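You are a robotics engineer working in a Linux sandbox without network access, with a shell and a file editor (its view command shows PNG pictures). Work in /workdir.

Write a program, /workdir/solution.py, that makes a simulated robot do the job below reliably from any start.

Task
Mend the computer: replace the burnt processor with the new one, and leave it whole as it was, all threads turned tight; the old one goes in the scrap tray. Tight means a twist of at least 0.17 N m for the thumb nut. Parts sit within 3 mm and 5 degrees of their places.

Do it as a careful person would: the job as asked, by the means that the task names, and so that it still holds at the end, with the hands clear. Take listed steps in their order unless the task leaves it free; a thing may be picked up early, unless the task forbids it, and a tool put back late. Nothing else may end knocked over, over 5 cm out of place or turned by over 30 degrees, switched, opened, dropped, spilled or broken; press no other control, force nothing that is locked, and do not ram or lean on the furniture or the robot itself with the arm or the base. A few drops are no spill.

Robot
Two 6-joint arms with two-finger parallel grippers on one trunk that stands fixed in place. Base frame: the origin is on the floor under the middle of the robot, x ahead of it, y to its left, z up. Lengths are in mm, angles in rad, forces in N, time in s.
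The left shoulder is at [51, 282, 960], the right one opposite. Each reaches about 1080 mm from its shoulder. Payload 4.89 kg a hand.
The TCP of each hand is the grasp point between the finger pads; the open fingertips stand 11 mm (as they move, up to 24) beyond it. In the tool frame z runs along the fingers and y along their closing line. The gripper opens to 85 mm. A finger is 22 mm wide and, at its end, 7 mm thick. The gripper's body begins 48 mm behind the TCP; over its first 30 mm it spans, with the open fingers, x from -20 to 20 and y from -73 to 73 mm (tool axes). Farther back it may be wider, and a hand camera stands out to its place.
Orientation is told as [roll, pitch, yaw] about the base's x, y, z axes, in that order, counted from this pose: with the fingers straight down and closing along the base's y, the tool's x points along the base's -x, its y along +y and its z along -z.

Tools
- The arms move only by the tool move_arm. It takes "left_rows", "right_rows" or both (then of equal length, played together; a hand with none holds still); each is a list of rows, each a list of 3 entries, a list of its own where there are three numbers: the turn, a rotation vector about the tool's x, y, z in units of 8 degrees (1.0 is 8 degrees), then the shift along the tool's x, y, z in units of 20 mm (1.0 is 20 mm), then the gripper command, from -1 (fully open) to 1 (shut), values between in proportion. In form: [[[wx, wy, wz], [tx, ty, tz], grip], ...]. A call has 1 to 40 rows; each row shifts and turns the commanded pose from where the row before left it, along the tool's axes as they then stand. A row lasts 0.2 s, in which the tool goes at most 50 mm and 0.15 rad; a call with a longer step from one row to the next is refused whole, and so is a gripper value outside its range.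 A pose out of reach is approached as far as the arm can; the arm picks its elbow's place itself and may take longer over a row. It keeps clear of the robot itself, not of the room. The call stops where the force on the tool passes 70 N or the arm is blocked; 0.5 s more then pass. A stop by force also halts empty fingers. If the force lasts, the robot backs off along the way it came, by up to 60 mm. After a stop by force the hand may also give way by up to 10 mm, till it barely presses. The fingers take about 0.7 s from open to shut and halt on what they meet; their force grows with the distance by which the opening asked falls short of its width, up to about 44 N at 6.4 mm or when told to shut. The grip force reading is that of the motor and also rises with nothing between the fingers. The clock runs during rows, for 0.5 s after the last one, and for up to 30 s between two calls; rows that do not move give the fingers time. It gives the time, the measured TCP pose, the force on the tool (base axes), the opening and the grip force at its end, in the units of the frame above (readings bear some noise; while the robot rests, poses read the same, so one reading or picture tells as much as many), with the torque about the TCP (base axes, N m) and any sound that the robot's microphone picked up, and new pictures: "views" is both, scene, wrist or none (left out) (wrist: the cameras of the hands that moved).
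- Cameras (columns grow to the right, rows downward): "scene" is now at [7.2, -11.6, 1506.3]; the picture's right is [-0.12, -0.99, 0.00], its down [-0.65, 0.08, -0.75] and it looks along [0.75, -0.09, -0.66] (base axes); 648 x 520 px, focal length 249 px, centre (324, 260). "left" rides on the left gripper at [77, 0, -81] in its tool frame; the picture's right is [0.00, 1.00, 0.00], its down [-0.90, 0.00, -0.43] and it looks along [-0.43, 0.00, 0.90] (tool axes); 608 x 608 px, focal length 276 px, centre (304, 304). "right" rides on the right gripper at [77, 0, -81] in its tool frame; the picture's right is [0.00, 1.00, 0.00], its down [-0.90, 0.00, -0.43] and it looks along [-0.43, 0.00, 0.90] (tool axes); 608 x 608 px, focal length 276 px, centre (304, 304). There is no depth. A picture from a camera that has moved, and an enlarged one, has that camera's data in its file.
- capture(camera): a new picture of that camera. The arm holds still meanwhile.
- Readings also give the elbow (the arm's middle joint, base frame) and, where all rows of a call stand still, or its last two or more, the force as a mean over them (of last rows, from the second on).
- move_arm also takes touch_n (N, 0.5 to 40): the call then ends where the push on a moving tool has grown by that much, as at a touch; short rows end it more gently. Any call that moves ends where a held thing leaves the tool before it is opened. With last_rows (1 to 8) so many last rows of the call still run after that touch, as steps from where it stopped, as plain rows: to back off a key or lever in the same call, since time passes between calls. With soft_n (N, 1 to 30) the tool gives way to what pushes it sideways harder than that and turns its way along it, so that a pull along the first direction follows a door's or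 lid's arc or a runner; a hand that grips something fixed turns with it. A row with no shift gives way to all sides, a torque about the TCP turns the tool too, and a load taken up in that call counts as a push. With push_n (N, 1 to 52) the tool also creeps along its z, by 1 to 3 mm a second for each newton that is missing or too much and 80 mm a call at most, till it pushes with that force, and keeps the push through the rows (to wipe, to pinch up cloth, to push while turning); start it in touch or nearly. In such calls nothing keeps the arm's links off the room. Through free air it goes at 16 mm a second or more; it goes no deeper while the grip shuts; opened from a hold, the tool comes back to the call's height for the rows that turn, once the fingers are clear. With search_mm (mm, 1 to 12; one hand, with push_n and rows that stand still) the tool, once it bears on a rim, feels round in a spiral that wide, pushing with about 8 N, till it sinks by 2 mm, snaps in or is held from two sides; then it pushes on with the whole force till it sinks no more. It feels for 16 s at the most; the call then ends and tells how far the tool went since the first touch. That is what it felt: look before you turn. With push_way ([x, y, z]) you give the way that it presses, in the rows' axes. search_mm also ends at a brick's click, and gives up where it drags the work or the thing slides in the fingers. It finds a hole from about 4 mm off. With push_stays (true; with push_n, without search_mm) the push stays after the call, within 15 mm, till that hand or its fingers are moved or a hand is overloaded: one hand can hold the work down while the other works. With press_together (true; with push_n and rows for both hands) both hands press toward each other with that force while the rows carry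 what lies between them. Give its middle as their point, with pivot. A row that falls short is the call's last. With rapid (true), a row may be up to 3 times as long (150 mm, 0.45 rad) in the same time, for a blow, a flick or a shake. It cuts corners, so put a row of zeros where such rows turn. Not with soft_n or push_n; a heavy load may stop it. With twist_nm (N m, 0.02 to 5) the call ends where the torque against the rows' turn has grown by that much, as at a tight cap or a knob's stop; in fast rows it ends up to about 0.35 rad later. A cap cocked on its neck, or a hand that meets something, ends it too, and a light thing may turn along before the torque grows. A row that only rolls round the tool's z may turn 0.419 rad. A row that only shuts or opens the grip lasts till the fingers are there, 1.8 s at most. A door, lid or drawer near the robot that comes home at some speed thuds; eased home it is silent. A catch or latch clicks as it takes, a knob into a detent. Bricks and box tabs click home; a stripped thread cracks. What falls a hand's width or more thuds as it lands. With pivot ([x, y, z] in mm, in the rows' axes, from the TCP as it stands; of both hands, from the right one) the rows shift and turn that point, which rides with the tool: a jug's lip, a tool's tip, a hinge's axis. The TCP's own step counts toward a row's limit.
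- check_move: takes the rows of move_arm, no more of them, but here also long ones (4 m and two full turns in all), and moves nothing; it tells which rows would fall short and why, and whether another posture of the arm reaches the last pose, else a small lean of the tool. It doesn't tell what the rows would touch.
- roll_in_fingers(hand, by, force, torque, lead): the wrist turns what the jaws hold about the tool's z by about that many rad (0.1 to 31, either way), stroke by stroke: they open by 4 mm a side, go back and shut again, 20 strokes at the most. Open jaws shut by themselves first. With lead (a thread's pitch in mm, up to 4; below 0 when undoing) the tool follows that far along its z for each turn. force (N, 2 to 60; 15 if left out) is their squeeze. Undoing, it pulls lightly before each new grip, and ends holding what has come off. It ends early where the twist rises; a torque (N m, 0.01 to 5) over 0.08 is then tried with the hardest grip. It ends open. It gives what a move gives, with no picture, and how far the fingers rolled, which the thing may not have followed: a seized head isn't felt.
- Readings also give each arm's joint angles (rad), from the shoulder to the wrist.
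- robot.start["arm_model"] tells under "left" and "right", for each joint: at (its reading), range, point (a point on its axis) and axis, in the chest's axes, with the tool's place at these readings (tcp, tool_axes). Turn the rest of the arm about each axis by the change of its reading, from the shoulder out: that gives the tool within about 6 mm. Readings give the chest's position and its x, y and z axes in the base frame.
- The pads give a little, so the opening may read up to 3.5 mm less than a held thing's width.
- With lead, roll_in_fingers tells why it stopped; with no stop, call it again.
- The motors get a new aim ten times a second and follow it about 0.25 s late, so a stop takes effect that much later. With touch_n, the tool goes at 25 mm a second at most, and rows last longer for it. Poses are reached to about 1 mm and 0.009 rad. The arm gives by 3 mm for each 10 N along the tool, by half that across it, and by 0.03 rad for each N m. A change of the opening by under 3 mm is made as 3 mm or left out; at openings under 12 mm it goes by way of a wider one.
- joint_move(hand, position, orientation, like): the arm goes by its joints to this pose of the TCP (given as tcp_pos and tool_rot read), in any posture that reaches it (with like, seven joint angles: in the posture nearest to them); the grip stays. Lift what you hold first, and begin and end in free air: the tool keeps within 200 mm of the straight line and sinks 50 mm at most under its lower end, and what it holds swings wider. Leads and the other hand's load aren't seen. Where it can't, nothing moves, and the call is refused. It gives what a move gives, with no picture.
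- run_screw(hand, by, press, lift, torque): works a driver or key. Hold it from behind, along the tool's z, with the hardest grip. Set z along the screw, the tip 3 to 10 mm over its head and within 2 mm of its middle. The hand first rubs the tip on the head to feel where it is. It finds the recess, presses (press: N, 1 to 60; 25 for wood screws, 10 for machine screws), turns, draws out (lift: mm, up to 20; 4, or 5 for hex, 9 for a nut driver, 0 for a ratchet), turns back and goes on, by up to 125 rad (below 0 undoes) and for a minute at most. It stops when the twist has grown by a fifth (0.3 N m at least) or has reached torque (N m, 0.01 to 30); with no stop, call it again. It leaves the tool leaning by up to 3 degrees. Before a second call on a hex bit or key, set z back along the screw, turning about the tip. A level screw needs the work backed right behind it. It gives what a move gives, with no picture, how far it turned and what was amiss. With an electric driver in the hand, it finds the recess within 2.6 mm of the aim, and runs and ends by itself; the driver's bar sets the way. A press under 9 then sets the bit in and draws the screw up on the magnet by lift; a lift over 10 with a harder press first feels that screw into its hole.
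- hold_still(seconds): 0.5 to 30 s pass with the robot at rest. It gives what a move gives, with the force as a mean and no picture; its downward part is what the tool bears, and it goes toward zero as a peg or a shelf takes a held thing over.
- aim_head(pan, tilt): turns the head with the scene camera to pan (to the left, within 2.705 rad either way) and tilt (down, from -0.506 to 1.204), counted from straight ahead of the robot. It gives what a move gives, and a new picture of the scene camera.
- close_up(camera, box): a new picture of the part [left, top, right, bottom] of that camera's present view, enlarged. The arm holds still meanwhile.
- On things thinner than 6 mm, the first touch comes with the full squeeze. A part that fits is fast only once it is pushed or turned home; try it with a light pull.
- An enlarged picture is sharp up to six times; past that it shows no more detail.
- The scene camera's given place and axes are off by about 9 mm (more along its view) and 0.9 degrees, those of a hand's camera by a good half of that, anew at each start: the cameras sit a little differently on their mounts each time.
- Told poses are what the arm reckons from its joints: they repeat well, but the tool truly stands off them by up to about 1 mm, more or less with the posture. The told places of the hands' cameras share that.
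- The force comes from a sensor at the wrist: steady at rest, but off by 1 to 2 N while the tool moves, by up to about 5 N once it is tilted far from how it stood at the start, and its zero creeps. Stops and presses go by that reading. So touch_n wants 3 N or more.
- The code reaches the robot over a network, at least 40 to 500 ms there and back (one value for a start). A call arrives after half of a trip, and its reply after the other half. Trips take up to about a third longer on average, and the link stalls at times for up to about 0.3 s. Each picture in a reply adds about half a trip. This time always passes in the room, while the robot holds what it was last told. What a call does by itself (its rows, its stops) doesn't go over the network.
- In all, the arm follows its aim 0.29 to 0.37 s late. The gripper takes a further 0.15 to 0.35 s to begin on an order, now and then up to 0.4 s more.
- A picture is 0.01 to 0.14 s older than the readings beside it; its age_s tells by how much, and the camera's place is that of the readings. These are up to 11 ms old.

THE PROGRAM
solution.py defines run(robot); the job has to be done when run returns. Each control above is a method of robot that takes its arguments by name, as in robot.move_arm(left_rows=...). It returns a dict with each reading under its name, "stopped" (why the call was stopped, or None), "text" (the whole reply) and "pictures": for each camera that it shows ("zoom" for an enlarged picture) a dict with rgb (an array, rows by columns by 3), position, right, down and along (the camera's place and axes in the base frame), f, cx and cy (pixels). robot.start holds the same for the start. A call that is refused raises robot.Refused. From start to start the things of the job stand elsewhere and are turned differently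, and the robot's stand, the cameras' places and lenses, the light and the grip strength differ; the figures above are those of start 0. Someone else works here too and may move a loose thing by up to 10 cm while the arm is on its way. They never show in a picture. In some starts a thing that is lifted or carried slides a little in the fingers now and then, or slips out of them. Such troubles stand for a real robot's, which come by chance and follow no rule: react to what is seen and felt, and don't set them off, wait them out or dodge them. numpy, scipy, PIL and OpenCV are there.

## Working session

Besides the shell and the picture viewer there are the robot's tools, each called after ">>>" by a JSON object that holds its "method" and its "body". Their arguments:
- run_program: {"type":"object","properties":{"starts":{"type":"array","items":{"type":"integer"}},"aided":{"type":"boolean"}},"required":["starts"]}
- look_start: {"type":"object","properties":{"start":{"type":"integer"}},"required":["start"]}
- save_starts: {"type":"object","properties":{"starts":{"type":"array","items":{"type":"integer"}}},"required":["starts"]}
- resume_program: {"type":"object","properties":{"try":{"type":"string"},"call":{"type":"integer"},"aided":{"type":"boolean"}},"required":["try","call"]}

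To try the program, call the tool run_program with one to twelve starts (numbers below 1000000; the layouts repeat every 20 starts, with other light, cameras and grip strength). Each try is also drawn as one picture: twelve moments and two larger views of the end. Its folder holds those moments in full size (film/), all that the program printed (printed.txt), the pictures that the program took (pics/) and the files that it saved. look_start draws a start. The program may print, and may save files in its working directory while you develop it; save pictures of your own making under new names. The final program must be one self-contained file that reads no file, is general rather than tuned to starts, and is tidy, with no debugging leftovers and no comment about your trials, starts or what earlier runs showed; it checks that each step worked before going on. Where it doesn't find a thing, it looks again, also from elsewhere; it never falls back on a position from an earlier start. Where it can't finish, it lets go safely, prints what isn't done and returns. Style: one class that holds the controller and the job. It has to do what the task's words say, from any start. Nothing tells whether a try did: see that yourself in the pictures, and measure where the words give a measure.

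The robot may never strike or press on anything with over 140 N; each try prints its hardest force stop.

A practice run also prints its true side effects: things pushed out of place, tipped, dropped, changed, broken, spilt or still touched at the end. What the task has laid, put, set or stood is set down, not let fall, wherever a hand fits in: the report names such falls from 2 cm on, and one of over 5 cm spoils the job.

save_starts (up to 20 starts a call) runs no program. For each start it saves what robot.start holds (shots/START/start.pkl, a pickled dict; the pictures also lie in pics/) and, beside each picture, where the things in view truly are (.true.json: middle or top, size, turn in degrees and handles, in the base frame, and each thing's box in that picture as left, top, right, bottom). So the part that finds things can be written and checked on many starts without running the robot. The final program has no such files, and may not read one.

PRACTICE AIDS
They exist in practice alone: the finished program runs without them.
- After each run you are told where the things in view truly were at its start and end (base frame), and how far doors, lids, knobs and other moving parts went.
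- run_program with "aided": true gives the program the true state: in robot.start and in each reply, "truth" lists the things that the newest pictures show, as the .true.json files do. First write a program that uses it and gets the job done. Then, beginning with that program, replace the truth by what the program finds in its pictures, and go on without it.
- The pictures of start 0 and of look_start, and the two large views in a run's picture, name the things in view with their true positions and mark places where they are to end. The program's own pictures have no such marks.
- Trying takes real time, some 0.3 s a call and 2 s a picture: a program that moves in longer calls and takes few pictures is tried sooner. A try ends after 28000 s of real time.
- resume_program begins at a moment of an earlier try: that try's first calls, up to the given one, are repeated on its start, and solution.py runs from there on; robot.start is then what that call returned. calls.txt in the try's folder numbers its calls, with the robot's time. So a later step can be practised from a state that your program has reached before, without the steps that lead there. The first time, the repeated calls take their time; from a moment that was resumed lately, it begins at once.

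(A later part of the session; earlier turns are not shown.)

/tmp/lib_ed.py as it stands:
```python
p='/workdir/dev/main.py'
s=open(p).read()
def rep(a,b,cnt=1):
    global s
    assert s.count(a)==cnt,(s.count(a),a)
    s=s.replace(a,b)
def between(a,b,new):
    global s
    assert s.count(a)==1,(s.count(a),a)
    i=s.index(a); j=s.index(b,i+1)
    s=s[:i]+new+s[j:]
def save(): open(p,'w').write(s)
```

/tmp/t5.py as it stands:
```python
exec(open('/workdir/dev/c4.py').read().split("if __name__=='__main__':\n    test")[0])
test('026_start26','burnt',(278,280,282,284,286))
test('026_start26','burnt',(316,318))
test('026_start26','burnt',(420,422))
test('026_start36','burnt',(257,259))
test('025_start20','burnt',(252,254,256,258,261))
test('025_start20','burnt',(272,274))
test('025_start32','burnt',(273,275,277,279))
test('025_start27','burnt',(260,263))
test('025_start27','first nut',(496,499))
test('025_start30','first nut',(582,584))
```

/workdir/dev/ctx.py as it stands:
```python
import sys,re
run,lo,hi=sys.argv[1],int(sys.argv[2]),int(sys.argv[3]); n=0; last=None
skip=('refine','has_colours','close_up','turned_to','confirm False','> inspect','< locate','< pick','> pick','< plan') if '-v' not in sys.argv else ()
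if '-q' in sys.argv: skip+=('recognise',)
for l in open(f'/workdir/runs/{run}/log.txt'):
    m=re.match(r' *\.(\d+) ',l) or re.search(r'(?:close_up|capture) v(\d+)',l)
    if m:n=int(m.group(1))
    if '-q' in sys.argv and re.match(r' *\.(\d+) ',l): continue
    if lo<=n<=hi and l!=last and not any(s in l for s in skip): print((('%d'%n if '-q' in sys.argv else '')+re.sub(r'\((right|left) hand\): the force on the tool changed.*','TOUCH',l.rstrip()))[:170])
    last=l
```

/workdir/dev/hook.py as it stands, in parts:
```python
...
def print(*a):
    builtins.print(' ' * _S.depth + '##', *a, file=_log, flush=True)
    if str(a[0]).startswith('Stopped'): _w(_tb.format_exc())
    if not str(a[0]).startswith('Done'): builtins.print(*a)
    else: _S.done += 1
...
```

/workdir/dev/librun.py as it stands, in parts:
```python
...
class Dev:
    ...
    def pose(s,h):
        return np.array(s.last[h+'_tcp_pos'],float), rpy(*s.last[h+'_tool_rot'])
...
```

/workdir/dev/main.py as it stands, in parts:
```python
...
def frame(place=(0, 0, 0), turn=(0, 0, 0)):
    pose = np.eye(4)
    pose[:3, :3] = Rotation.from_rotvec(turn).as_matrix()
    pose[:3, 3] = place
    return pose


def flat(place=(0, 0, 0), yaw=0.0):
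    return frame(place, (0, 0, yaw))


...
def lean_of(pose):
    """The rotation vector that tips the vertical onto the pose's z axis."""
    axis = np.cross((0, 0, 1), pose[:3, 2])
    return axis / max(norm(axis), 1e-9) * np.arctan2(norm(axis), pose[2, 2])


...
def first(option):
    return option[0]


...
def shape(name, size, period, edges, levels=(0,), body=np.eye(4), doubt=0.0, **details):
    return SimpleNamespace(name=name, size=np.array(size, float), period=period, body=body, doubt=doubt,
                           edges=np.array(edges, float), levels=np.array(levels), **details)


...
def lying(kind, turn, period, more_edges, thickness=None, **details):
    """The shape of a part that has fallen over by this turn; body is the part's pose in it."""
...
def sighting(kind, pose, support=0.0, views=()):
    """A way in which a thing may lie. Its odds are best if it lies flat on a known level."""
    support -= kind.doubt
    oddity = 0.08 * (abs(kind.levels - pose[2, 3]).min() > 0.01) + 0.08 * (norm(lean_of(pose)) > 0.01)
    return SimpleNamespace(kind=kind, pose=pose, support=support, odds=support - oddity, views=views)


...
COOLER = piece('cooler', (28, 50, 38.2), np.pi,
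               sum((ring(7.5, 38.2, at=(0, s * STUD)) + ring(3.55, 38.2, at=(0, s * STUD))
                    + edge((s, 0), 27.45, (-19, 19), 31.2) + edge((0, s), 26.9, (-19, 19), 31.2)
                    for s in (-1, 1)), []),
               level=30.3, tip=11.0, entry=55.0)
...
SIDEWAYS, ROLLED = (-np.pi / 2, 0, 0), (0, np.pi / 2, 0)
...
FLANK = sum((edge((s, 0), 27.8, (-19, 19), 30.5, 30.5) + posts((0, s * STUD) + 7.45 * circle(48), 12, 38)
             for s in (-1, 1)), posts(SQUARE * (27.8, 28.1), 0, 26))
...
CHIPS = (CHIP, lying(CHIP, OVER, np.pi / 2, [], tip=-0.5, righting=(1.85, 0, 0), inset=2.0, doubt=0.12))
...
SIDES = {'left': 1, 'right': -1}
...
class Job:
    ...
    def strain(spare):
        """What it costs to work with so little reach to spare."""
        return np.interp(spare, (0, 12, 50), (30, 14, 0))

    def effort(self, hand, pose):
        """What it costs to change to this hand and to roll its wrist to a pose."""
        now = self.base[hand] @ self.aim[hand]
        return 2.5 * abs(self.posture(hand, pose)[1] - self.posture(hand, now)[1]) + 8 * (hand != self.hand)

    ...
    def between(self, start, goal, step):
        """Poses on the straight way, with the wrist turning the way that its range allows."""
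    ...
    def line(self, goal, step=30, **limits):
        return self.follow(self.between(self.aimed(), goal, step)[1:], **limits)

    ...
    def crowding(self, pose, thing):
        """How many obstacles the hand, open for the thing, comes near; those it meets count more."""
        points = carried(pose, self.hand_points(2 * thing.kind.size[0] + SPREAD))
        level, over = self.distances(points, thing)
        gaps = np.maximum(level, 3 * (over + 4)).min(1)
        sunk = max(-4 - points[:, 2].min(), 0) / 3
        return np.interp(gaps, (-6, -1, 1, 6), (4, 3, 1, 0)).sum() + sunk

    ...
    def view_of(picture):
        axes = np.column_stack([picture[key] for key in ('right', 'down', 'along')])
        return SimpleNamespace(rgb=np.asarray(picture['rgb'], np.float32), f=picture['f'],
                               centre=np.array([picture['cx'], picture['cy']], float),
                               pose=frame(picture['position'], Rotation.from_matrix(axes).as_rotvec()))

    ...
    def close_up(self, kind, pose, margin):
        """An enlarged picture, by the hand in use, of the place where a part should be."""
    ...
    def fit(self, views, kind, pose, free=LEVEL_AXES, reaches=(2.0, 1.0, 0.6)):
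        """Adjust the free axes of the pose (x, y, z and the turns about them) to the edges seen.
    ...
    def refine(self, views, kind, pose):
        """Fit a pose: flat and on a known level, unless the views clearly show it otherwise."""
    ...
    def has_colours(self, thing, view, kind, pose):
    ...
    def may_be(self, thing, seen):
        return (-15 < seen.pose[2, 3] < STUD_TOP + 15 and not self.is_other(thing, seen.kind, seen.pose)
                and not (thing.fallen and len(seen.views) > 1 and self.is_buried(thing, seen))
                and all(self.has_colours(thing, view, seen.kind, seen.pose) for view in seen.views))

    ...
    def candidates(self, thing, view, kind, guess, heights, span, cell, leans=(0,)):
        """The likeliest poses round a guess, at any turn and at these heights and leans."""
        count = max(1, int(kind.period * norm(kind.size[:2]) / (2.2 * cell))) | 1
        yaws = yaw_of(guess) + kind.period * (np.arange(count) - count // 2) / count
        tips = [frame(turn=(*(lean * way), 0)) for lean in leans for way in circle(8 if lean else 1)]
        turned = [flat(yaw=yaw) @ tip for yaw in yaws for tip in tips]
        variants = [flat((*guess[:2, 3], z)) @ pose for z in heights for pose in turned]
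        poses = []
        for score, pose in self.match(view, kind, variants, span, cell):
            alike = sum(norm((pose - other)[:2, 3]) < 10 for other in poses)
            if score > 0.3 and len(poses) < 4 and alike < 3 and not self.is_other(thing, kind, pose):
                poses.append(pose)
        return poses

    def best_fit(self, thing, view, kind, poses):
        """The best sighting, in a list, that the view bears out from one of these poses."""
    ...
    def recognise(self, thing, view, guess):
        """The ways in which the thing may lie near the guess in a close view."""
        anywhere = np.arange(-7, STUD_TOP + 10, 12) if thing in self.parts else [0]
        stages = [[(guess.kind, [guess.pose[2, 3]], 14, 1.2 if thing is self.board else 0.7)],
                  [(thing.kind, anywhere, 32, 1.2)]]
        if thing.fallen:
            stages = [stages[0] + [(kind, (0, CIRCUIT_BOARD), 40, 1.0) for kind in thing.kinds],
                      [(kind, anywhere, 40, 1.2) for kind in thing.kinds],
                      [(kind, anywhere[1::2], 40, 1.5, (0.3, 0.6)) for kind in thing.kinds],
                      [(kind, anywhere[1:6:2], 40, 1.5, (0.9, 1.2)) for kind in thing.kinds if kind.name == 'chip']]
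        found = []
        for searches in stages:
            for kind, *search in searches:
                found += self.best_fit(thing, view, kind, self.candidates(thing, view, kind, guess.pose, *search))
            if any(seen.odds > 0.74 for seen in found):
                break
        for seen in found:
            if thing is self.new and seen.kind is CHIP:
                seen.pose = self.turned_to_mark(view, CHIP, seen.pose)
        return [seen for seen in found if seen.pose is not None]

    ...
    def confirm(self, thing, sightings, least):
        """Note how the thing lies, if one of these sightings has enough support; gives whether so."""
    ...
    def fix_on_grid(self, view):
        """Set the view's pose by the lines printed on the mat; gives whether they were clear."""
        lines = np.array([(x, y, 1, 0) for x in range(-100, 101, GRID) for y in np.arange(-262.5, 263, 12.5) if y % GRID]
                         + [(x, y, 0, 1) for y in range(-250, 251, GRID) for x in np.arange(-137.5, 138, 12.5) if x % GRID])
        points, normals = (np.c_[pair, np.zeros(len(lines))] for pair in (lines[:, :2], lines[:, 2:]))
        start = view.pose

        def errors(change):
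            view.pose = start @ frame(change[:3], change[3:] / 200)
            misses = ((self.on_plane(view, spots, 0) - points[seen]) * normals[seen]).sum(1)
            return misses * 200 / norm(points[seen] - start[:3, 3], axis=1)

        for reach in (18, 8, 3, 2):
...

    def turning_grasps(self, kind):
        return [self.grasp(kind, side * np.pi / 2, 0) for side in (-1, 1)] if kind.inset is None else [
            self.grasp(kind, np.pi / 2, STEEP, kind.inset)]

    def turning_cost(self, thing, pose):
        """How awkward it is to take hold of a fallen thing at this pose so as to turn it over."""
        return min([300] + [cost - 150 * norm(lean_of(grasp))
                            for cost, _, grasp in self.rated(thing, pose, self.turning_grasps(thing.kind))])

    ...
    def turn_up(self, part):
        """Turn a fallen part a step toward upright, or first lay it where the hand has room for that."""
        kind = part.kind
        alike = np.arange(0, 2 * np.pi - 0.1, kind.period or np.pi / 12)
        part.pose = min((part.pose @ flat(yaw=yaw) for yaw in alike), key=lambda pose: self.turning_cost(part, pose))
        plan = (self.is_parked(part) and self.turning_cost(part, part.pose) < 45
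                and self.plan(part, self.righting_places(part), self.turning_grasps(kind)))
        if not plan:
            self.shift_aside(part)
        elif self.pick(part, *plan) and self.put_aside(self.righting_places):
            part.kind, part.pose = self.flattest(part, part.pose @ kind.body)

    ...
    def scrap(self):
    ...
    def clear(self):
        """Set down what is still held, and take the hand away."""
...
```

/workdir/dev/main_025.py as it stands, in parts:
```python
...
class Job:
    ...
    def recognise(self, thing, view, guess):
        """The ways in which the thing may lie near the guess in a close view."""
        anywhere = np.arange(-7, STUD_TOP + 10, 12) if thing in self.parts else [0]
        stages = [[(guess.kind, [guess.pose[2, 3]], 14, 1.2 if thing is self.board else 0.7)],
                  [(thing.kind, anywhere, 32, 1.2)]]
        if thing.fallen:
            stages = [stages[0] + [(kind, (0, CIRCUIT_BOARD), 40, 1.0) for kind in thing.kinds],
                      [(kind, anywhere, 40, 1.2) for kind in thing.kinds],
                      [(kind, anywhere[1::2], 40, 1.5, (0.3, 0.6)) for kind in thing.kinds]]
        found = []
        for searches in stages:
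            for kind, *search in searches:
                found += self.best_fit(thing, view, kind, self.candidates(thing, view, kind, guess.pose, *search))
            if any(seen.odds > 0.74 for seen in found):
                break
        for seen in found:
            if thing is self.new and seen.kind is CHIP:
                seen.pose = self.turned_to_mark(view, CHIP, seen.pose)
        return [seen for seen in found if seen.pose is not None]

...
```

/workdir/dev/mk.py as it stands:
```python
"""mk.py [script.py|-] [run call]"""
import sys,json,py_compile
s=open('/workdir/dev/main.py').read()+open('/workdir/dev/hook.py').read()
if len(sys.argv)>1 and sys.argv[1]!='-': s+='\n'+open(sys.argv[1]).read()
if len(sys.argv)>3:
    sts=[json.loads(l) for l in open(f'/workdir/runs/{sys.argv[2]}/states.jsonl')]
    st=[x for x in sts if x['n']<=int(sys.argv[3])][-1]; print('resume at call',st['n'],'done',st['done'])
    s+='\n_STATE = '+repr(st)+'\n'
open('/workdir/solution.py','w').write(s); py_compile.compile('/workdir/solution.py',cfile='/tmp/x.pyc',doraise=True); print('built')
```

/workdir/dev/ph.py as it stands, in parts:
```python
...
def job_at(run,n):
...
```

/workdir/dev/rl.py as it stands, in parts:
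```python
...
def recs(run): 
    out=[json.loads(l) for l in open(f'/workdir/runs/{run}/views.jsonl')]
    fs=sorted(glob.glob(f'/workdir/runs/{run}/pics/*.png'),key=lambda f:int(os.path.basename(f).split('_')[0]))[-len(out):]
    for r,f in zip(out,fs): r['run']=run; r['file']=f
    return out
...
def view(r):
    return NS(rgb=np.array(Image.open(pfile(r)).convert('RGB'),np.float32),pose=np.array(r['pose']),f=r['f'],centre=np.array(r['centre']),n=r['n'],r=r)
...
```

View /tmp/m.png

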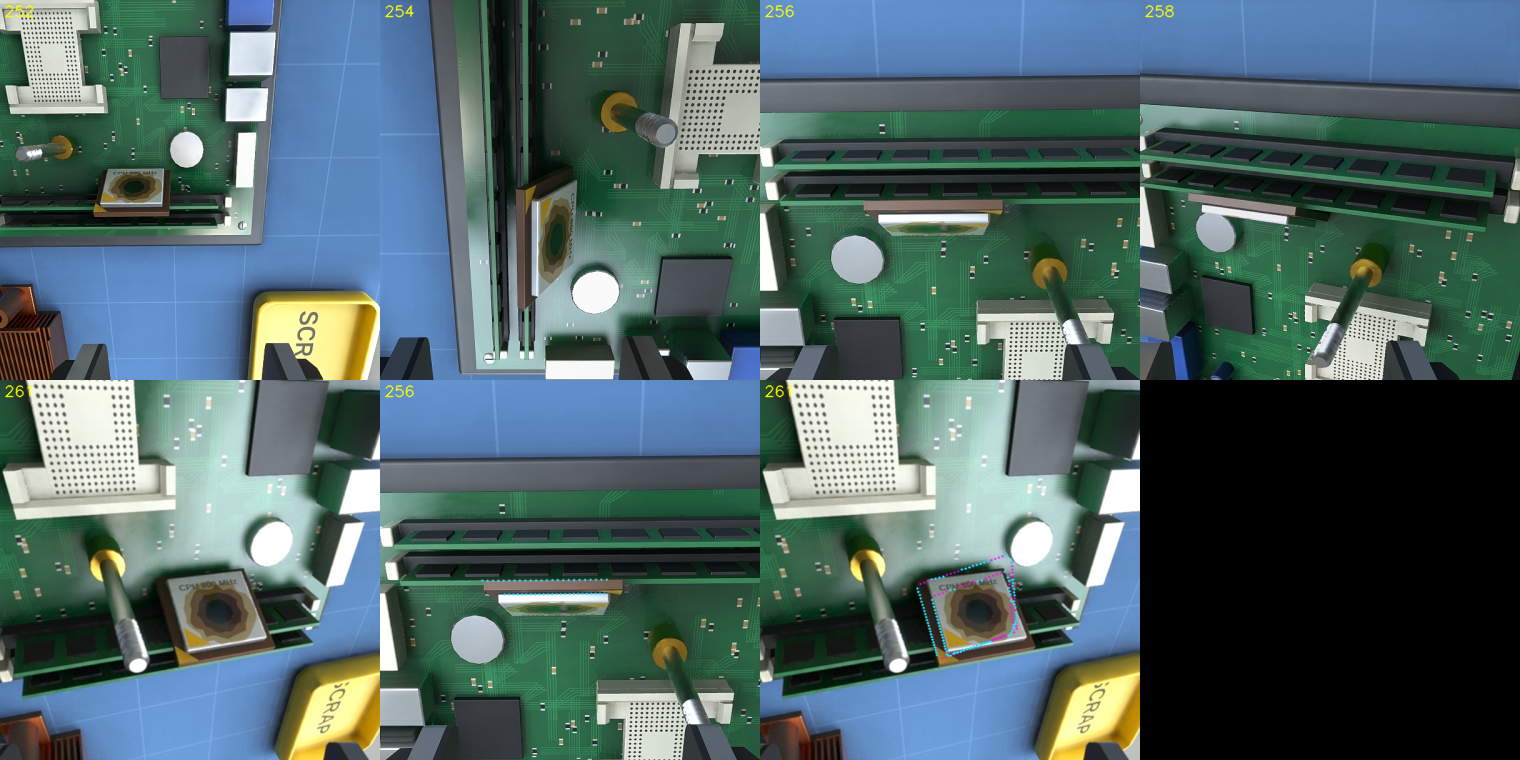

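```bash
cd /workdir; cat > /tmp/t9.py <<'EOF'
exec(open('/workdir/dev/c4.py').read().split("if __name__=='__main__':\n    test")[0])
R={r['n']:r for r in recs('025_start20')}
j=job_at('025_start20',252); th=j.burnt; th.fallen=True
true=M.frame((-21,-66,33),(-1.12,0,0))
vs=[view(R[n]) for n in (252,254,261)]
true,s=j.fit(vs,M.CHIP,true,M.ALL_AXES,(4,2,1,0.6)); print(tw(true),s)
for v in vs:
    g=np.array(R[v.n]['guess']); print(v.n,tw(g).round(),'single',j.fit([v],M.CHIP,true,M.ALL_AXES)[1],j.has_colours(th,v,M.CHIP,true))
    anywhere=np.arange(-7,95,12)
    om=j.match
    def match(*a):
        r=om(*a)
        k=[i for i,(s,p) in enumerate(r) if norm((p-true)[:2,3])<12 and p[:3,2]@true[:3,2]>0.93][:3]
        print('   top',[(round(float(s),2),tw(p).round().tolist()) for s,p in r[:4]],'\n   true',[(i,round(float(r[i][0]),2),tw(r[i][1]).round().tolist()) for i in k]); return r
    j.match=match
    for leans in ((0.3,0.6),(0.9,1.2)):
      c=j.candidates(th,v,M.CHIP,g,anywhere[1:6:2],40,1.5,leans)
      for p in c:
        p2=j.fit([v],M.CHIP,p,M.ALL_AXES,(4.0,2.0))[0]; s=j.refine([v],M.CHIP,p2); print('      ',tw(p).round(),tw(s.pose).round(),round(s.support,2),j.may_be(th,s))
    j.match=om
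EOF
python3 /tmp/t9.py
```

```text
[-20.93 -66.27  33.91 -63.82   1.55   0.26] 0.6363636363636364
252 [  7. -79.  63.   0.  -0. -37.] single 0.6612903225806451 True
   top [(0.64, [-23.0, -65.0, 29.0, 34.0, -2.0, -3.0]), (0.58, [-23.0, -65.0, 29.0, 34.0, 2.0, 4.0]), (0.58, [-24.0, -66.0, 5.0, 34.0, -2.0, -3.0]), (0.57, [-21.0, -63.0, 53.0, 34.0, -2.0, -3.0])] 
   true []
       [-23. -65.  29.  34.  -2.  -3.] [-22. -67.  22.  38.   4.  -3.] 0.65 False
       [-23. -65.  29.  34.   2.   4.] [-26. -71.   8.   0.   0.  -0.] 0.54 False
       [-24. -66.   5.  34.  -2.  -3.] [-27. -66. -14.  33.   6.  -4.] 0.65 False
       [ 16. -55.  29. -13. -12.  -3.] [ 16. -55.  36.   0.   0.   0.] 0.53 False
   top [(0.93, [-27.0, -94.0, 5.0, 51.0, 4.0, 4.0]), (0.93, [-27.0, -94.0, 5.0, 52.0, -2.0, -3.0]), (0.93, [-26.0, -82.0, 5.0, 69.0, -3.0, -3.0]), (0.91, [-27.0, -86.0, 5.0, 69.0, 5.0, 4.0])] 
   true [(80, 0.79, [-21.0, -64.0, 53.0, -69.0, 3.0, -3.0]), (102, 0.76, [-21.0, -64.0, 53.0, -69.0, -5.0, 4.0]), (120, 0.71, [-24.0, -71.0, 5.0, -66.0, 20.0, -17.0])]
       [-27. -94.   5.  51.   4.   4.] [ -28. -104.  -29.   44.   -3.    4.] 0.65 False
       [-27. -94.   5.  52.  -2.  -3.] [ -28. -104.  -29.   44.   -3.    4.] 0.65 False
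       [-26. -82.   5.  69.  -3.  -3.] [ -27.  -63.   83.    0.    0. -172.] 0.24 False
       [-13. -75.  53.  68.  -7. -51.] [-23. -94. -22.  70.  -3. -73.] 0.68 False
254 [-27. -68.  -1.  36.   6.  -4.] single 0.6153846153846154 True
   top [(0.52, [18.0, -49.0, 5.0, 1.0, 17.0, -4.0]), (0.5, [18.0, -51.0, 5.0, -1.0, 17.0, 3.0]), (0.5, [18.0, -49.0, 5.0, -11.0, 13.0, -4.0]), (0.5, [1.0, -59.0, 53.0, -17.0, 1.0, -4.0])] 
   true []
       [ 18. -49.   5.   1.  17.  -4.] [ 21. -51.   0.   0.   0.  -2.] 0.54 False
       [ 18. -51.   5.  -1.  17.   3.] [ 19. -52.   4.   0.   0.   4.] 0.54 False
       [ 18. -49.   5. -11.  13.  -4.] [ 27. -49. -10.   0.   0.   4.] 0.56 False
       [  1. -59.  53. -17.   1.  -4.] [  8. -58.  39.   0.   0.   0.] 0.56 False
   top [(0.97, [2.0, -80.0, 5.0, -69.0, 5.0, -4.0]), (0.97, [1.0, -79.0, 5.0, -69.0, -4.0, 3.0]), (0.97, [-8.0, -79.0, 29.0, -69.0, 5.0, -4.0]), (0.96, [18.0, -89.0, 5.0, -69.0, -4.0, 3.0])] 
   true [(28, 0.86, [-21.0, -77.0, 53.0, -69.0, 5.0, -4.0]), (56, 0.82, [-18.0, -77.0, 29.0, -67.0, -16.0, -32.0]), (57, 0.82, [-20.0, -77.0, 29.0, -68.0, -8.0, -38.0])]
       [  2. -80.   5. -69.   5.  -4.] [  2. -78.  17. -70.  -1.  -1.] 0.78 False
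       [  1. -79.   5. -69.  -4.   3.] [  1. -78.  17. -70.  -1.  -1.] 0.78 False
       [ -8. -79.  29. -69.   5.  -4.] [ -7. -78.  17. -70.  -0.  -0.] 0.78 False
       [ 18. -89.   5. -69.  -4.   3.] [  4. -86.  24. -76.  -0.  -0.] 0.61 False
261 [-27. -68.  -1.  36.   6.  -4.] single 0.8953488372093024 True
   top [(0.76, [-9.0, -83.0, 5.0, -34.0, -2.0, 3.0]), (0.74, [-9.0, -81.0, 5.0, -16.0, -30.0, 17.0]), (0.72, [-9.0, -81.0, 5.0, -34.0, -6.0, 10.0]), (0.72, [-9.0, -83.0, 5.0, -20.0, -28.0, 10.0])] 
   true []
       [ -9. -83.   5. -34.  -2.   3.] [-10. -78.  11. -64.   1.  -0.] 0.84 False
       [ -9. -81.   5. -16. -30.  17.] [-12. -76.  12.  -7. -35.  23.] 0.7 False
       [ -9. -81.   5. -34.  -6.  10.] [-13. -76.  16.   0.   0.   2.] 0.73 False
       [ -74. -108.    5.   33.   -8.   31.] [-133. -329. -250.    0.    0.   43.] 0.49 False
   top [(0.96, [4.0, -112.0, 5.0, 69.0, -5.0, -4.0]), (0.96, [2.0, -112.0, 5.0, 69.0, 4.0, 3.0]), (0.95, [-2.0, -91.0, 29.0, 51.0, -7.0, 38.0]), (0.93, [-2.0, -112.0, 5.0, 51.0, 3.0, 3.0])] 
   true [(71, 0.79, [-18.0, -70.0, 29.0, -69.0, 5.0, -4.0]), (73, 0.79, [-18.0, -70.0, 29.0, -69.0, -4.0, 3.0]), (83, 0.76, [-18.0, -68.0, 29.0, -51.0, -3.0, 3.0])]
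       [   4. -112.    5.   69.   -5.   -4.] [ -12. -113.    2.   57.    1.    8.] 0.9 False
       [   2. -112.    5.   69.    4.    3.] [   6. -361. -280.   72.  -30.  -50.] 0.6 False
       [ -2. -91.  29.  51.  -7.  38.] [-30. -65.  56.  47.  -4. 130.] 0.79 False
       [  -2. -112.    5.   51.    3.    3.] [  -1. -107.    9.   57.   -2.  -12.] 0.99 False
```

```bash
cd /workdir; cat > /tmp/e.py <<'EOF'
exec(open('/tmp/lib_ed.py').read())
rep('''        turned = [flat(yaw=yaw) @ tip for yaw in yaws for tip in tips]
''','''        turned = [flat(yaw=yaw) @ tip for yaw in yaws for tip in tips]
        eye = (view.pose - guess)[:3, 3]
        turned = [pose for pose in turned if pose[:3, 2] @ eye > 0.55 * norm(eye)] or turned
''')
save()
EOF
python3 /tmp/e.py; python3 /tmp/t9.py | grep -v '^   t'; python3 /tmp/t5.py
```

```text
[-20.93 -66.27  33.91 -63.82   1.55   0.26] 0.6363636363636364
252 [  7. -79.  63.   0.  -0. -37.] single 0.6612903225806451 True
       [-23. -65.  29.  34.  -2.  -3.] [-22. -67.  22.  38.   4.  -3.] 0.65 False
       [-23. -65.  29.  34.   2.   4.] [-26. -71.   8.   0.   0.  -0.] 0.54 False
       [-24. -66.   5.  34.  -2.  -3.] [-27. -66. -14.  33.   6.  -4.] 0.65 False
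       [ 16. -55.  29. -13. -12.  -3.] [ 16. -55.  36.   0.   0.   0.] 0.53 False
       [-24. -94.   5. -69.   3.  -3.] [-24. -91.   8. -67.  20.   9.] 0.8 False
       [-23. -86.  29. -69.   3.  -3.] [-24. -91.   7. -64.  20.   8.] 0.73 False
       [-24. -94.   5. -69.  -5.   4.] [-21. -91.   8. -66.  -9.  -4.] 0.85 False
       [ 16. -94.   5. -69.  -5.   4.] [  16. -107.  -51.  -59.   10.    3.] 0.59 False
254 [-27. -68.  -1.  36.   6.  -4.] single 0.6153846153846154 True
       [ 18. -49.   5.   1.  17.  -4.] [ 21. -51.   0.   0.   0.  -2.] 0.54 False
       [ 18. -51.   5.  -1.  17.   3.] [ 19. -52.   4.   0.   0.   4.] 0.54 False
       [ 18. -49.   5. -11.  13.  -4.] [ 27. -49. -10.   0.   0.   4.] 0.56 False
       [  1. -59.  53. -17.   1.  -4.] [  8. -58.  39.   0.   0.   0.] 0.56 False
       [ 14. -91.   5. -51.  10. -11.] [ 21. -92. -10. -48.  -2.  -0.] 0.59 False
       [ 16. -92.   5. -51.   3.  -4.] [ 28. -95. -20. -55.  -7.  -3.] 0.53 False
       [ -3. -77.   5. -51.  10. -11.] [ 29. -80. -60. -45.   4.  -4.] 0.52 False
       [  1. -92.   5. -51.   3.  -4.] [ 25. -98. -45. -47.   3.   1.] 0.53 False
261 [-27. -68.  -1.  36.   6.  -4.] single 0.8953488372093024 True
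       [ -9. -83.   5. -34.  -2.   3.] [-10. -78.  11. -64.   1.  -0.] 0.84 False
       [ -9. -81.   5. -16. -30.  17.] [-12. -76.  12.  -7. -35.  23.] 0.7 False
       [ -9. -81.   5. -34.  -6.  10.] [-13. -76.  16.   0.   0.   2.] 0.73 False
       [-19. -50.  53.  23. -26.  -4.] [-18. -51.  56.  24. -22.  -4.] 0.72 False
       [-18. -70.  29. -69.   5.  -4.] [-21. -68.  32. -63.   3.  -0.] 0.9 True
       [-43. -86.   5. -29.  43. -11.] [-44. -81.  16. -44.  45. -20.] 0.69 False
       [-18. -70.  29. -69.  -4.   3.] [-21. -68.  32. -63.   3.  -0.] 0.9 True
       [ -7. -83.   5. -51.  -3.   3.] [-10. -78.  11. -64.   2.  -0.] 0.84 False
   rec 278 8s [('chip_over', [47.0, -126.0, 13.0, -26.0, 19.0, -85.0], 0.67), ('chip_over', [47.0, -126.0, 13.0, -26.0, 19.0, -85.0], 0.67), ('chip_over', [47.0, -126.0, 6.0, 32.0, 9.0, -80.0], 0.66), ('chip_over', [48.0, -130.0, 10.0, -40.0, -8.0, -79.0], 0.87)]
   rec 280 7s [('chip_over', [49.0, -129.0, 9.0, -40.0, -7.0, -78.0], 0.74)]
026_start26 burnt (278, 280, 282, 284, 286) True chip_over [  48.68 -129.73   11.72  -40.76   -6.87  -78.41]
   rec 316 7s []
   rec 318 6s []
026_start26 burnt (316, 318) False chip [  73.08 -158.13   48.75    0.01   -0.32  -75.  ]
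   rec 420 8s []
   rec 422 9s []
026_start26 burnt (420, 422) False chip [-53.23   4.28  16.     0.     0.    88.39]
   rec 257 4s []
   rec 259 6s []
026_start36 burnt (257, 259) False chip [  47.32 -125.91   63.08   -0.21   -0.32  -59.64]
   rec 252 6s [('chip', [-26.0, -67.0, 6.0, 23.0, 9.0, -4.0], 0.64)]
   rec 254 7s []
   rec 256 7s []
   rec 258 7s []
   rec 261 7s [('chip', [-21.0, -68.0, 32.0, -63.0, 3.0, -0.0], 0.9)]
025_start20 burnt (252, 254, 256, 258, 261) False chip [  7.48 -78.98  62.88   0.08  -0.23 -37.37]
   rec 272 4s [('chip', [-112.0, -168.0, 0.0, 0.0, 0.0, 0.0], 0.63), ('chip', [-95.0, -185.0, 14.0, 1.0, -73.0, -0.0], 0.78)]
   rec 274 3s [('chip', [-114.0, -175.0, 70.0, 0.0, 0.0, -0.0], 0.84)]
025_start20 burnt (272, 274) False chip [  7.48 -78.98  62.88   0.08  -0.23 -37.37]
   rec 273 4s []
   rec 275 6s []
   rec 277 5s []
   rec 279 6s []
025_start32 burnt (273, 275, 277, 279) False chip [  87.51 -174.04   48.01   -0.02   -0.    -82.24]
   rec 260 2s [('chip', [-24.0, -9.0, 18.0, -5.0, 16.0, 7.0], 0.91)]
   rec 263 2s [('chip', [-24.0, -7.0, 16.0, 0.0, 0.0, 2.0], 0.77), ('chip', [-25.0, -7.0, 21.0, 0.0, 20.0, 5.0], 0.98)]
025_start27 burnt (260, 263) True chip [-25.46  -7.72  22.58  -2.25  20.61   5.53]
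   rec 496 3s [('nut', [-115.0, -169.0, -5.0, 21.0, 5.0, 135.0], 0.62), ('nut_side', [-110.0, -169.0, -4.0, 5.0, -6.0, 135.0], 0.81), ('nut_side', [-110.0, -170.0, -4.0, 5.0, -6.0, 134.0], 0.81), ('nut_side', [-114.0, -166.0, -5.0, 17.0, 7.0, 136.0], 0.85)]
   rec 499 3s []
025_start27 first nut (496, 499) True nut_side [-111.13 -169.59    0.36    4.87   -5.28  134.64]
   rec 582 3s [('nut_side', [-116.0, 150.0, 0.0, 0.0, 0.0, -90.0], 0.7), ('nut_over', [-116.0, 150.0, 0.0, 0.0, 0.0, -90.0], 0.6), ('nut_side', [-116.0, 150.0, 0.0, 0.0, 0.0, -90.0], 0.7)]
   rec 584 0s [('nut_side', [-116.0, 150.0, 0.0, 0.0, 0.0, -90.0], 0.89), ('nut_side', [-116.0, 150.0, 0.0, 0.0, 0.0, -90.0], 0.89)]
025_start30 first nut (582, 584) True nut_side [-116.26  150.02    0.      0.      0.    -90.74]
```

```bash
cd /workdir; cat > dev/s_scrap.py <<'EOF'
def _script(j):
    j.scrap()
    print('scrapped')
    j.clear()
EOF
python3 dev/mk.py dev/s_scrap.py 026_start36 310
```

```text
resume at call 306 done 6
built
```

>>> {"method": "resume_program", "body": {"try": "026_start36", "call": 306, "aided": true}}

```text
start 36: the program ran to its end; ended at 893 s after 76 calls; force stops 0; side effects: none; picture: runs/027_start36/film.png
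truly, at the start (base frame, mm): new processor middle [905.0, 50.0, 760.0], turned -90.0 degrees; copper cooler middle [755.0, -120.0, 798.0], turned -90.0 degrees; cooler fan middle [755.0, -120.0, 811.0], turned -90.0 degrees; clamp bar middle [755.0, -120.0, 821.0], turned -90.0 degrees; thumb nut middle [755.0, -78.0, 831.0], turned -90.0 degrees; thumb nut middle [755.0, -162.0, 831.0], turned -90.0 degrees; retro scrap top [915.0, -310.0, 753.0], turned -90.0 degrees; computer mainboard middle [780.0, -130.0, 791.0], turned -90.0 degrees; computer work board middle [815.0, -120.0, 748.0], turned -90.0 degrees; scrap tray middle [915.0, -310.0, 760.0], turned -90.0 degrees
truly, at the end (base frame, mm): new processor middle [905.0, 50.0, 760.0], turned -90.0 degrees; copper cooler middle [699.0, -306.0, 768.0], turned -90.0 degrees; cooler fan middle [700.0, 68.0, 755.0], turned -90.0 degrees; clamp bar middle [805.0, 40.0, 752.0], turned -90.0 degrees; thumb nut middle [744.0, 10.0, 756.0], turned 177.0 degrees; thumb nut middle [684.0, 10.0, 756.0], turned -177.0 degrees; burnt processor middle [915.0, -309.0, 756.0], turned 1.0 degrees; retro scrap top [915.0, -310.0, 753.0], turned -90.0 degrees
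scrapped
```

```bash
cd /workdir; python3 dev/ctx.py 027_start36 300 420 -q | cut -c1-150 | grep -v tray; grep -A12 '> drag' runs/027_start36/log.txt | cut -c1-200; python3 dev/mk.py dev/s_scrap.py 026_start20 270
```

```text
311> locate burnt processor
315  < confirm True chip_over[-3.9 -42.2 20.6 y177.8 l0.1,-14.2]TRUE[-5.4 -43.0 15..31 y178 t166]
315 < inspect True chip_over[-3.9 -42.2 20.6 y177.8 l0.1,-14.2]TRUE[-5.4 -43.0 15..31 y178 t166]
315 > grip burnt processor right [-3.4 0.0 23.5 y180.0 l-0.0,-8.6] None
318  < confirm True chip_over[-3.9 -42.3 20.6 y177.9 l0.0,-13.6]TRUE[-5.4 -43.0 15..31 y178 t166]
320  < lower 21.04 at [-6.3 -42.2 65.2 y-2.0 l0.0,-4.8] goal [-6.1 -42.4 44.2 y-2.1 l0.3,-5.0]
320 < grip False
325> locate burnt processor
329  < confirm True chip_over[-3.8 -42.4 20.6 y177.6 l-2.1,-13.9]TRUE[-5.4 -43.0 15..31 y178 t166]
329 < inspect True chip_over[-3.8 -42.4 20.6 y177.6 l-2.1,-13.9]TRUE[-5.4 -43.0 15..31 y178 t166]
329 > grip burnt processor right [0.0 3.4 23.5 y-90.0 l-8.6,0.0] None
331 < grip False
336> locate burnt processor
340  < confirm True chip_over[-4.1 -42.5 20.1 y177.7 l-0.2,-13.6]TRUE[-5.4 -43.0 15..31 y178 t166]
340 < inspect True chip_over[-4.1 -42.5 20.1 y177.7 l-0.2,-13.6]TRUE[-5.4 -43.0 15..31 y178 t166]
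340> neighbours burnt processor
340< neighbours ()
340> drag burnt processor
345 < lower 11.54 at [-5.5 -41.8 50.7 y-0.0 l-0.1,-0.0] goal [-4.8 -42.5 39.2 y0.0 l0.0,0.0]
348< drag None
348> locate burnt processor
355  < confirm True chip_over[7.5 -21.2 20.8 y177.7 l-4.7,2.3]TRUE[6.6 -21.0 19..28 y178 t176]
355 < inspect True chip_over[7.5 -21.2 20.8 y177.7 l-4.7,2.3]TRUE[6.6 -21.0 19..28 y178 t176]
355 > grip burnt processor right [0.0 0.0 22.1 y180.0 l0.0,0.0] None
358  < confirm True chip_over[7.4 -21.3 20.7 y177.6 l-4.1,2.7]TRUE[6.6 -21.0 19..28 y178 t176]
360  < lower 0.01 at [8.2 -19.0 42.8 y-2.2 l-4.1,2.8] goal [8.5 -19.7 42.8 y-2.4 l-4.1,2.7]
361 < grip True hold [0.2 0.0 -22.7 y179.8 l-0.2,-0.1]
362 > hover [100.4 -189.6 4.0 y90.1 l0.0,0.0] 34.00
366  < check_hold None hold [0.2 -0.1 -23.3 y179.8 l-0.2,-3.5] at [100.9 -188.9 36.6 y90.3 l-3.4,-0.1]TRUE[100.6 -189.0 36..44 y90 t178]
368  < check_hold None hold [0.2 -0.2 -23.3 y179.8 l-0.2,-3.5] at [101.1 -189.5 38.3 y90.3 l0.2,-0.0]TRUE[100.6 -190.0 38..45 y90 t178]
368 < hover True
369 > touch_down [100.4 -189.6 4.0 y90.1 l0.0,0.0]
371  < lower 4.54 at [99.8 -190.0 27.8 y-89.5 l3.7,-0.2] goal [100.5 -190.8 23.3 y-89.8 l3.5,-0.2]
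371 < touch_down 0.54
377> locate burnt processor
381  < confirm True chip_over[99.9 -188.5 4.0 y90.6 l0.0,0.0]TRUE[99.6 -189.0 4..10 y91 t180]
381 < inspect True chip_over[99.9 -188.5 4.0 y90.6 l0.0,0.0]TRUE[99.6 -189.0 4..10 y91 t180]
381## scrapped
382END t 893.2 wall 1134.7877988815308
> drag burnt processor
 .341 t793 r n1  p[836.2, -162.9, 869.6] r[-0.002, 0.003, -0.007] F[0.2, -0.3, 0.2] Tz-0.01 o0.0 
 .342 t795 r n3  p[808.9, -161.9, 831.8] r[-0.002, 0.001, 0.002] F[0.4, 0.2, 0.2] Tz-0.02 o0.0 
 .343 t796 r n3 {'touch_n': 6} p[808.9, -161.9, 817.5] r[-0.002, 0.003, 0.002] F[0.0, 0.0, 0.3] Tz0.01 o0.0 
  .344 t799 r n12 {'touch_n': 4.0} p[808.7, -161.8, 800.0] r[-0.002, 0.003, 0.0] F[0.5, 0.0, 1.3] Tz0.02 o0.0 row 9 (right hand): the force on the tool changed by as much as was asked; the 
  .345 t800 r n5 {'touch_n': 4.0} p[808.7, -161.8, 799.9] r[-0.002, 0.001, 0.0] F[-0.1, -0.3, 2.1] Tz0.02 o0.0 row 3 (right hand): the force on the tool changed by as much as was asked; the 
 < lower 11.54 at [-5.5 -41.8 50.7 y-0.0 l-0.1,-0.0] goal [-4.8 -42.5 39.2 y0.0 l0.0,0.0]
 .346 t804 r n13 {'push_n': 7, 'touch_n': 15} p[822.0, -140.5, 798.8] r[-0.003, 0.001, 0.002] F[-1.0, -1.5, 5.8] Tz0.0 o0.0 
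 .347 t805 r n2  p[821.8, -139.1, 825.4] r[-0.002, 0.003, 0.002] F[-0.2, 0.2, -0.2] Tz-0.01 o0.0 
 .348 t807 r n1  p[822.0, -139.8, 825.2] r[-0.002, 0.003, 0.002] F[-0.3, 0.2, -0.1] Tz-0.02 o85.2 
< drag None 
> locate burnt processor
 > inspect burnt processor burnt processor 2
resume at call 265 done 6
built
```

```bash
cd /workdir; ls runs/025_start21 runs/020_start19; cat runs/025_start21/printed.txt; awk 'length > 110 {c++} END {print c}' dev/main.py; awk 'length > 100 {c++} END {print c}' dev/main.py; awk 'length > 110 {print NR": "$0}' dev/main.py
```

```text
runs/020_start19:
calls.txt
film
film.png
log.txt
pics
printed.txt
solution.py
states.jsonl
views.jsonl

runs/025_start21:
calls.txt
film
film.png
log.txt
pics
printed.txt
solution.py
states.jsonl
views.jsonl
The burnt processor has slipped out of the fingers.
Looking for the burnt processor.
15
86
216: COOLERS = (COOLER, lying(COOLER, ROLLED, 2 * np.pi, FLANK, 30.5, tip=41.0, righting=(0, -0.75, 0), inset=None))
642:         return sighting(kind, pose, min(share * (norm((own - pose)[:3, 3]) < 1.4) for own, share in fits), views)
779:                       [(kind, anywhere[1:6:2], 40, 1.5, (0.9, 1.2)) for kind in thing.kinds if kind.name == 'chip']]
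783:                 found += self.best_fit(thing, view, kind, self.candidates(thing, view, kind, guess.pose, *search))
844:             if self.confirm(thing, [seen for seen in pairs if self.may_be(thing, seen)], 0.6 + 0.06 * thing.fallen):
923:                 box = np.r_[np.maximum(patch.min(0) - 10, 0), np.minimum(patch.max(0) + 10, wide.rgb.shape[1::-1])]
924:                 close = self.view_of(self.robot.close_up(camera='scene', box=box.astype(int).tolist())['pictures']['zoom'])
933:         lines = np.array([(x, y, 1, 0) for x in range(-100, 101, GRID) for y in np.arange(-262.5, 263, 12.5) if y % GRID]
934:                          + [(x, y, 0, 1) for y in range(-250, 251, GRID) for x in np.arange(-137.5, 138, 12.5) if x % GRID])
1048:         """Those grasps on a thing at this pose that a hand reaches, as (cost, hand, grasp), the best first."""
1054:                 misses = sum((abs(holding[:3, 1] @ tried[:3, 1]) > 0.95) + (used == hand) * (holding[:3, 0] @ tried[:3, 0] > 0.99)
1056:                 options.append((75 * (norm(lean_of(grasp)) + norm(lean_of(holding))) + self.effort(hand, holding)
1057:                                 + 50 * self.crowding(holding, thing) + self.strain(spare) + 25 * misses, hand, grasp))
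1091:         """Plan to put a part in its place, by a grasp that is upright and closes across the line of the studs."""
1439:         part.pose = min((part.pose @ flat(yaw=yaw) for yaw in alike), key=lambda pose: self.turning_cost(part, pose))
```

```bash
cd /workdir; cat > /tmp/e.py <<'EOF'
exec(open('/tmp/lib_ed.py').read())
rep('''COOLERS = (COOLER, lying(COOLER, ROLLED, 2 * np.pi, FLANK, 30.5, tip=41.0, righting=(0, -0.75, 0), inset=None))
''','''COOLERS = (COOLER, lying(COOLER, ROLLED, 2 * np.pi, FLANK, 30.5,
                         tip=41.0, righting=(0, -0.75, 0), inset=None))
''')
rep('''        return sighting(kind, pose, min(share * (norm((own - pose)[:3, 3]) < 1.4) for own, share in fits), views)
''','''        support = min(share * (norm((own - pose)[:3, 3]) < 1.4) for own, share in fits)
        return sighting(kind, pose, support, views)
''')
rep('''                      [(kind, anywhere[1::2], 40, 1.5, (0.3, 0.6)) for kind in thing.kinds],
                      [(kind, anywhere[1:6:2], 40, 1.5, (0.9, 1.2)) for kind in thing.kinds if kind.name == 'chip']]
''','''                      [(kind, anywhere[1::2], 40, 1.5, (0.3, 0.6)) for kind in thing.kinds]]
            if thing.kind.name == 'chip':
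                stages.append([(kind, anywhere[1:6:2], 40, 1.5, (0.9, 1.2)) for kind in CHIPS])
''')
rep('''                found += self.best_fit(thing, view, kind, self.candidates(thing, view, kind, guess.pose, *search))
''','''                poses = self.candidates(thing, view, kind, guess.pose, *search)
                found += self.best_fit(thing, view, kind, poses)
''')
rep('''            if self.confirm(thing, [seen for seen in pairs if self.may_be(thing, seen)], 0.6 + 0.06 * thing.fallen):
''','''            pairs = [seen for seen in pairs if self.may_be(thing, seen)]
            if self.confirm(thing, pairs, 0.66 if thing.fallen else 0.6):
''')
rep('''                box = np.r_[np.maximum(patch.min(0) - 10, 0), np.minimum(patch.max(0) + 10, wide.rgb.shape[1::-1])]
                close = self.view_of(self.robot.close_up(camera='scene', box=box.astype(int).tolist())['pictures']['zoom'])
''','''                box = np.clip([patch.min(0) - 10, patch.max(0) + 10], 0, wide.rgb.shape[1::-1])
                reply = self.robot.close_up(camera='scene', box=box.astype(int).ravel().tolist())
                close = self.view_of(reply['pictures']['zoom'])
''')
between('''        lines = np.array([(x, y, 1, 0)''','''        points, normals = (np.c_[pair''','''        xs, ys = (np.arange(12.5 - half, half, 12.5) for half in (150, 275))
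        lines = np.array([(x, y, 1, 0) for x in xs for y in ys if y % GRID and not x % GRID]
                         + [(x, y, 0, 1) for y in ys for x in xs if x % GRID and not y % GRID])
''')
between('''        """Those grasps on a thing at this pose''','''    def turning_grasps''','''        """The grasps on a thing at this pose that a hand reaches: (cost, hand, grasp), best first."""
        options = []
        for grasp, hand in product(grasps, SIDES):
            holding = pose @ grasp
            spare = self.spare(hand, holding)
            if spare > 0:
                misses = sum((abs(holding[:3, 1] @ tried[:3, 1]) > 0.95)
                             + (used == hand) * (holding[:3, 0] @ tried[:3, 0] > 0.99)
                             for used, tried in thing.missed)
                cost = (75 * (norm(lean_of(grasp)) + norm(lean_of(holding))) + self.effort(hand, holding)
                        + 50 * self.crowding(holding, thing) + self.strain(spare) + 25 * misses)
                options.append((cost, hand, grasp))
        return sorted(options, key=first)

''')
rep('''"""Plan to put a part in its place, by a grasp that is upright and closes across the line of the studs."""''','''"""Plan to put a part in its place, by an upright grasp that closes across the studs' line."""''')
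rep('''        alike = np.arange(0, 2 * np.pi - 0.1, kind.period or np.pi / 12)
        part.pose = min((part.pose @ flat(yaw=yaw) for yaw in alike), key=lambda pose: self.turning_cost(part, pose))
''','''        alike = [part.pose @ flat(yaw=yaw) for yaw in np.arange(0, 6.2, kind.period or np.pi / 12)]
        part.pose = min(alike, key=lambda pose: self.turning_cost(part, pose))
''')
save()
EOF
python3 /tmp/e.py; awk 'length > 106 {print NR": "length": "$0}' dev/main.py; python3 - <<'EOF'
import numpy as np
GRID=50
a=np.array([(x, y, 1, 0) for x in range(-100, 101, GRID) for y in np.arange(-262.5, 263, 12.5) if y % GRID]+ [(x, y, 0, 1) for y in range(-250, 251, GRID) for x in np.arange(-137.5, 138, 12.5) if x % GRID])
xs, ys = (np.arange(12.5 - half, half, 12.5) for half in (150, 275))
b = np.array([(x, y, 1, 0) for x in xs for y in ys if y % GRID and not x % GRID]+ [(x, y, 0, 1) for y in ys for x in xs if x % GRID and not y % GRID])
print(a.shape,b.shape,(a==b).all())
EOF
python3 -m pyflakes dev/main.py 2>&1 | head
```

```text
203: 107: STRUTS = beneath(ring(23.65, 0) + ring(10.4, 0.5) + sum((ring(2.1, 0, at=at) for at in 20.5 * SQUARE), []))
296: 108:         return min(817 - norm(stretch), headroom), np.arctan2(-outward @ told[:3, 1], outward @ told[:3, 0])
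311: 108:         return 2.5 * abs(self.posture(hand, pose)[1] - self.posture(hand, now)[1]) + 8 * (hand != self.hand)
507: 107:         left, top = np.clip((spots.min(0) + spots.max(0) - side) / 2, 0, width - side).astype(int).tolist()
610: 108:                                spots=(spots + across * offset[:, None])[good], slack=max(0.35, 0.5 / scale),
669: 110:         return max((flat(ray * rise / ray[2]) @ seen.pose for rise in np.arange(-12, 13, 1.5)), key=agreement)
707: 110:             steel = tint(ring(8, 14.7) if facing > 0.5 else ring(9.5, 4.7) if facing < -0.5 else ring(5, 9.7))
738: 110:         return max(((kind, body @ flat(yaw=turn) @ inv(kind.body)) for kind in thing.kinds for turn in turns),
891: 107:         for distance, leans in ((290, (0,)), (220, (0,)), (220, (0.5,)))[:3 if thing in self.parts else 2]:
892: 107:             views = (self.capture() for station in stations if self.vantage(np.r_[station, 0.0], distance))
952: 108:             strips = self.pixels(view, points[:, None, None] + normals[:, None, None] * steps[:, None, None]
1035: 108:         return thing.kind is NUT and np.hypot(x, abs(y) - STUD) < 2.4 and NUT.level - 3 < z < STUD_TOP - 1.8
1051: 109:         grasps = [self.grasp(kind, *angles) for angles in product(yaws, 0.15 * np.arange(-steps, steps + 1))]
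1076: 108:                             for cost, _, grasp in self.rated(thing, pose, self.turning_grasps(thing.kind))])
1281: 109:             if norm(lean_of(self.hold)) > (0.08 if narrow else 0.3) or narrow and abs(self.hold[0, 3]) > 1.5:
1419: 109:             return np.minimum(gaps, 20).sum() - 0.1 * norm(points.mean(0) + shift) - 0.2 * min([300] + costs)
(358, 4) (358, 4) True
python3.13: No module named pyflakes
```

```bash
cd /workdir; python3 dev/mk.py
```

```text
built
```

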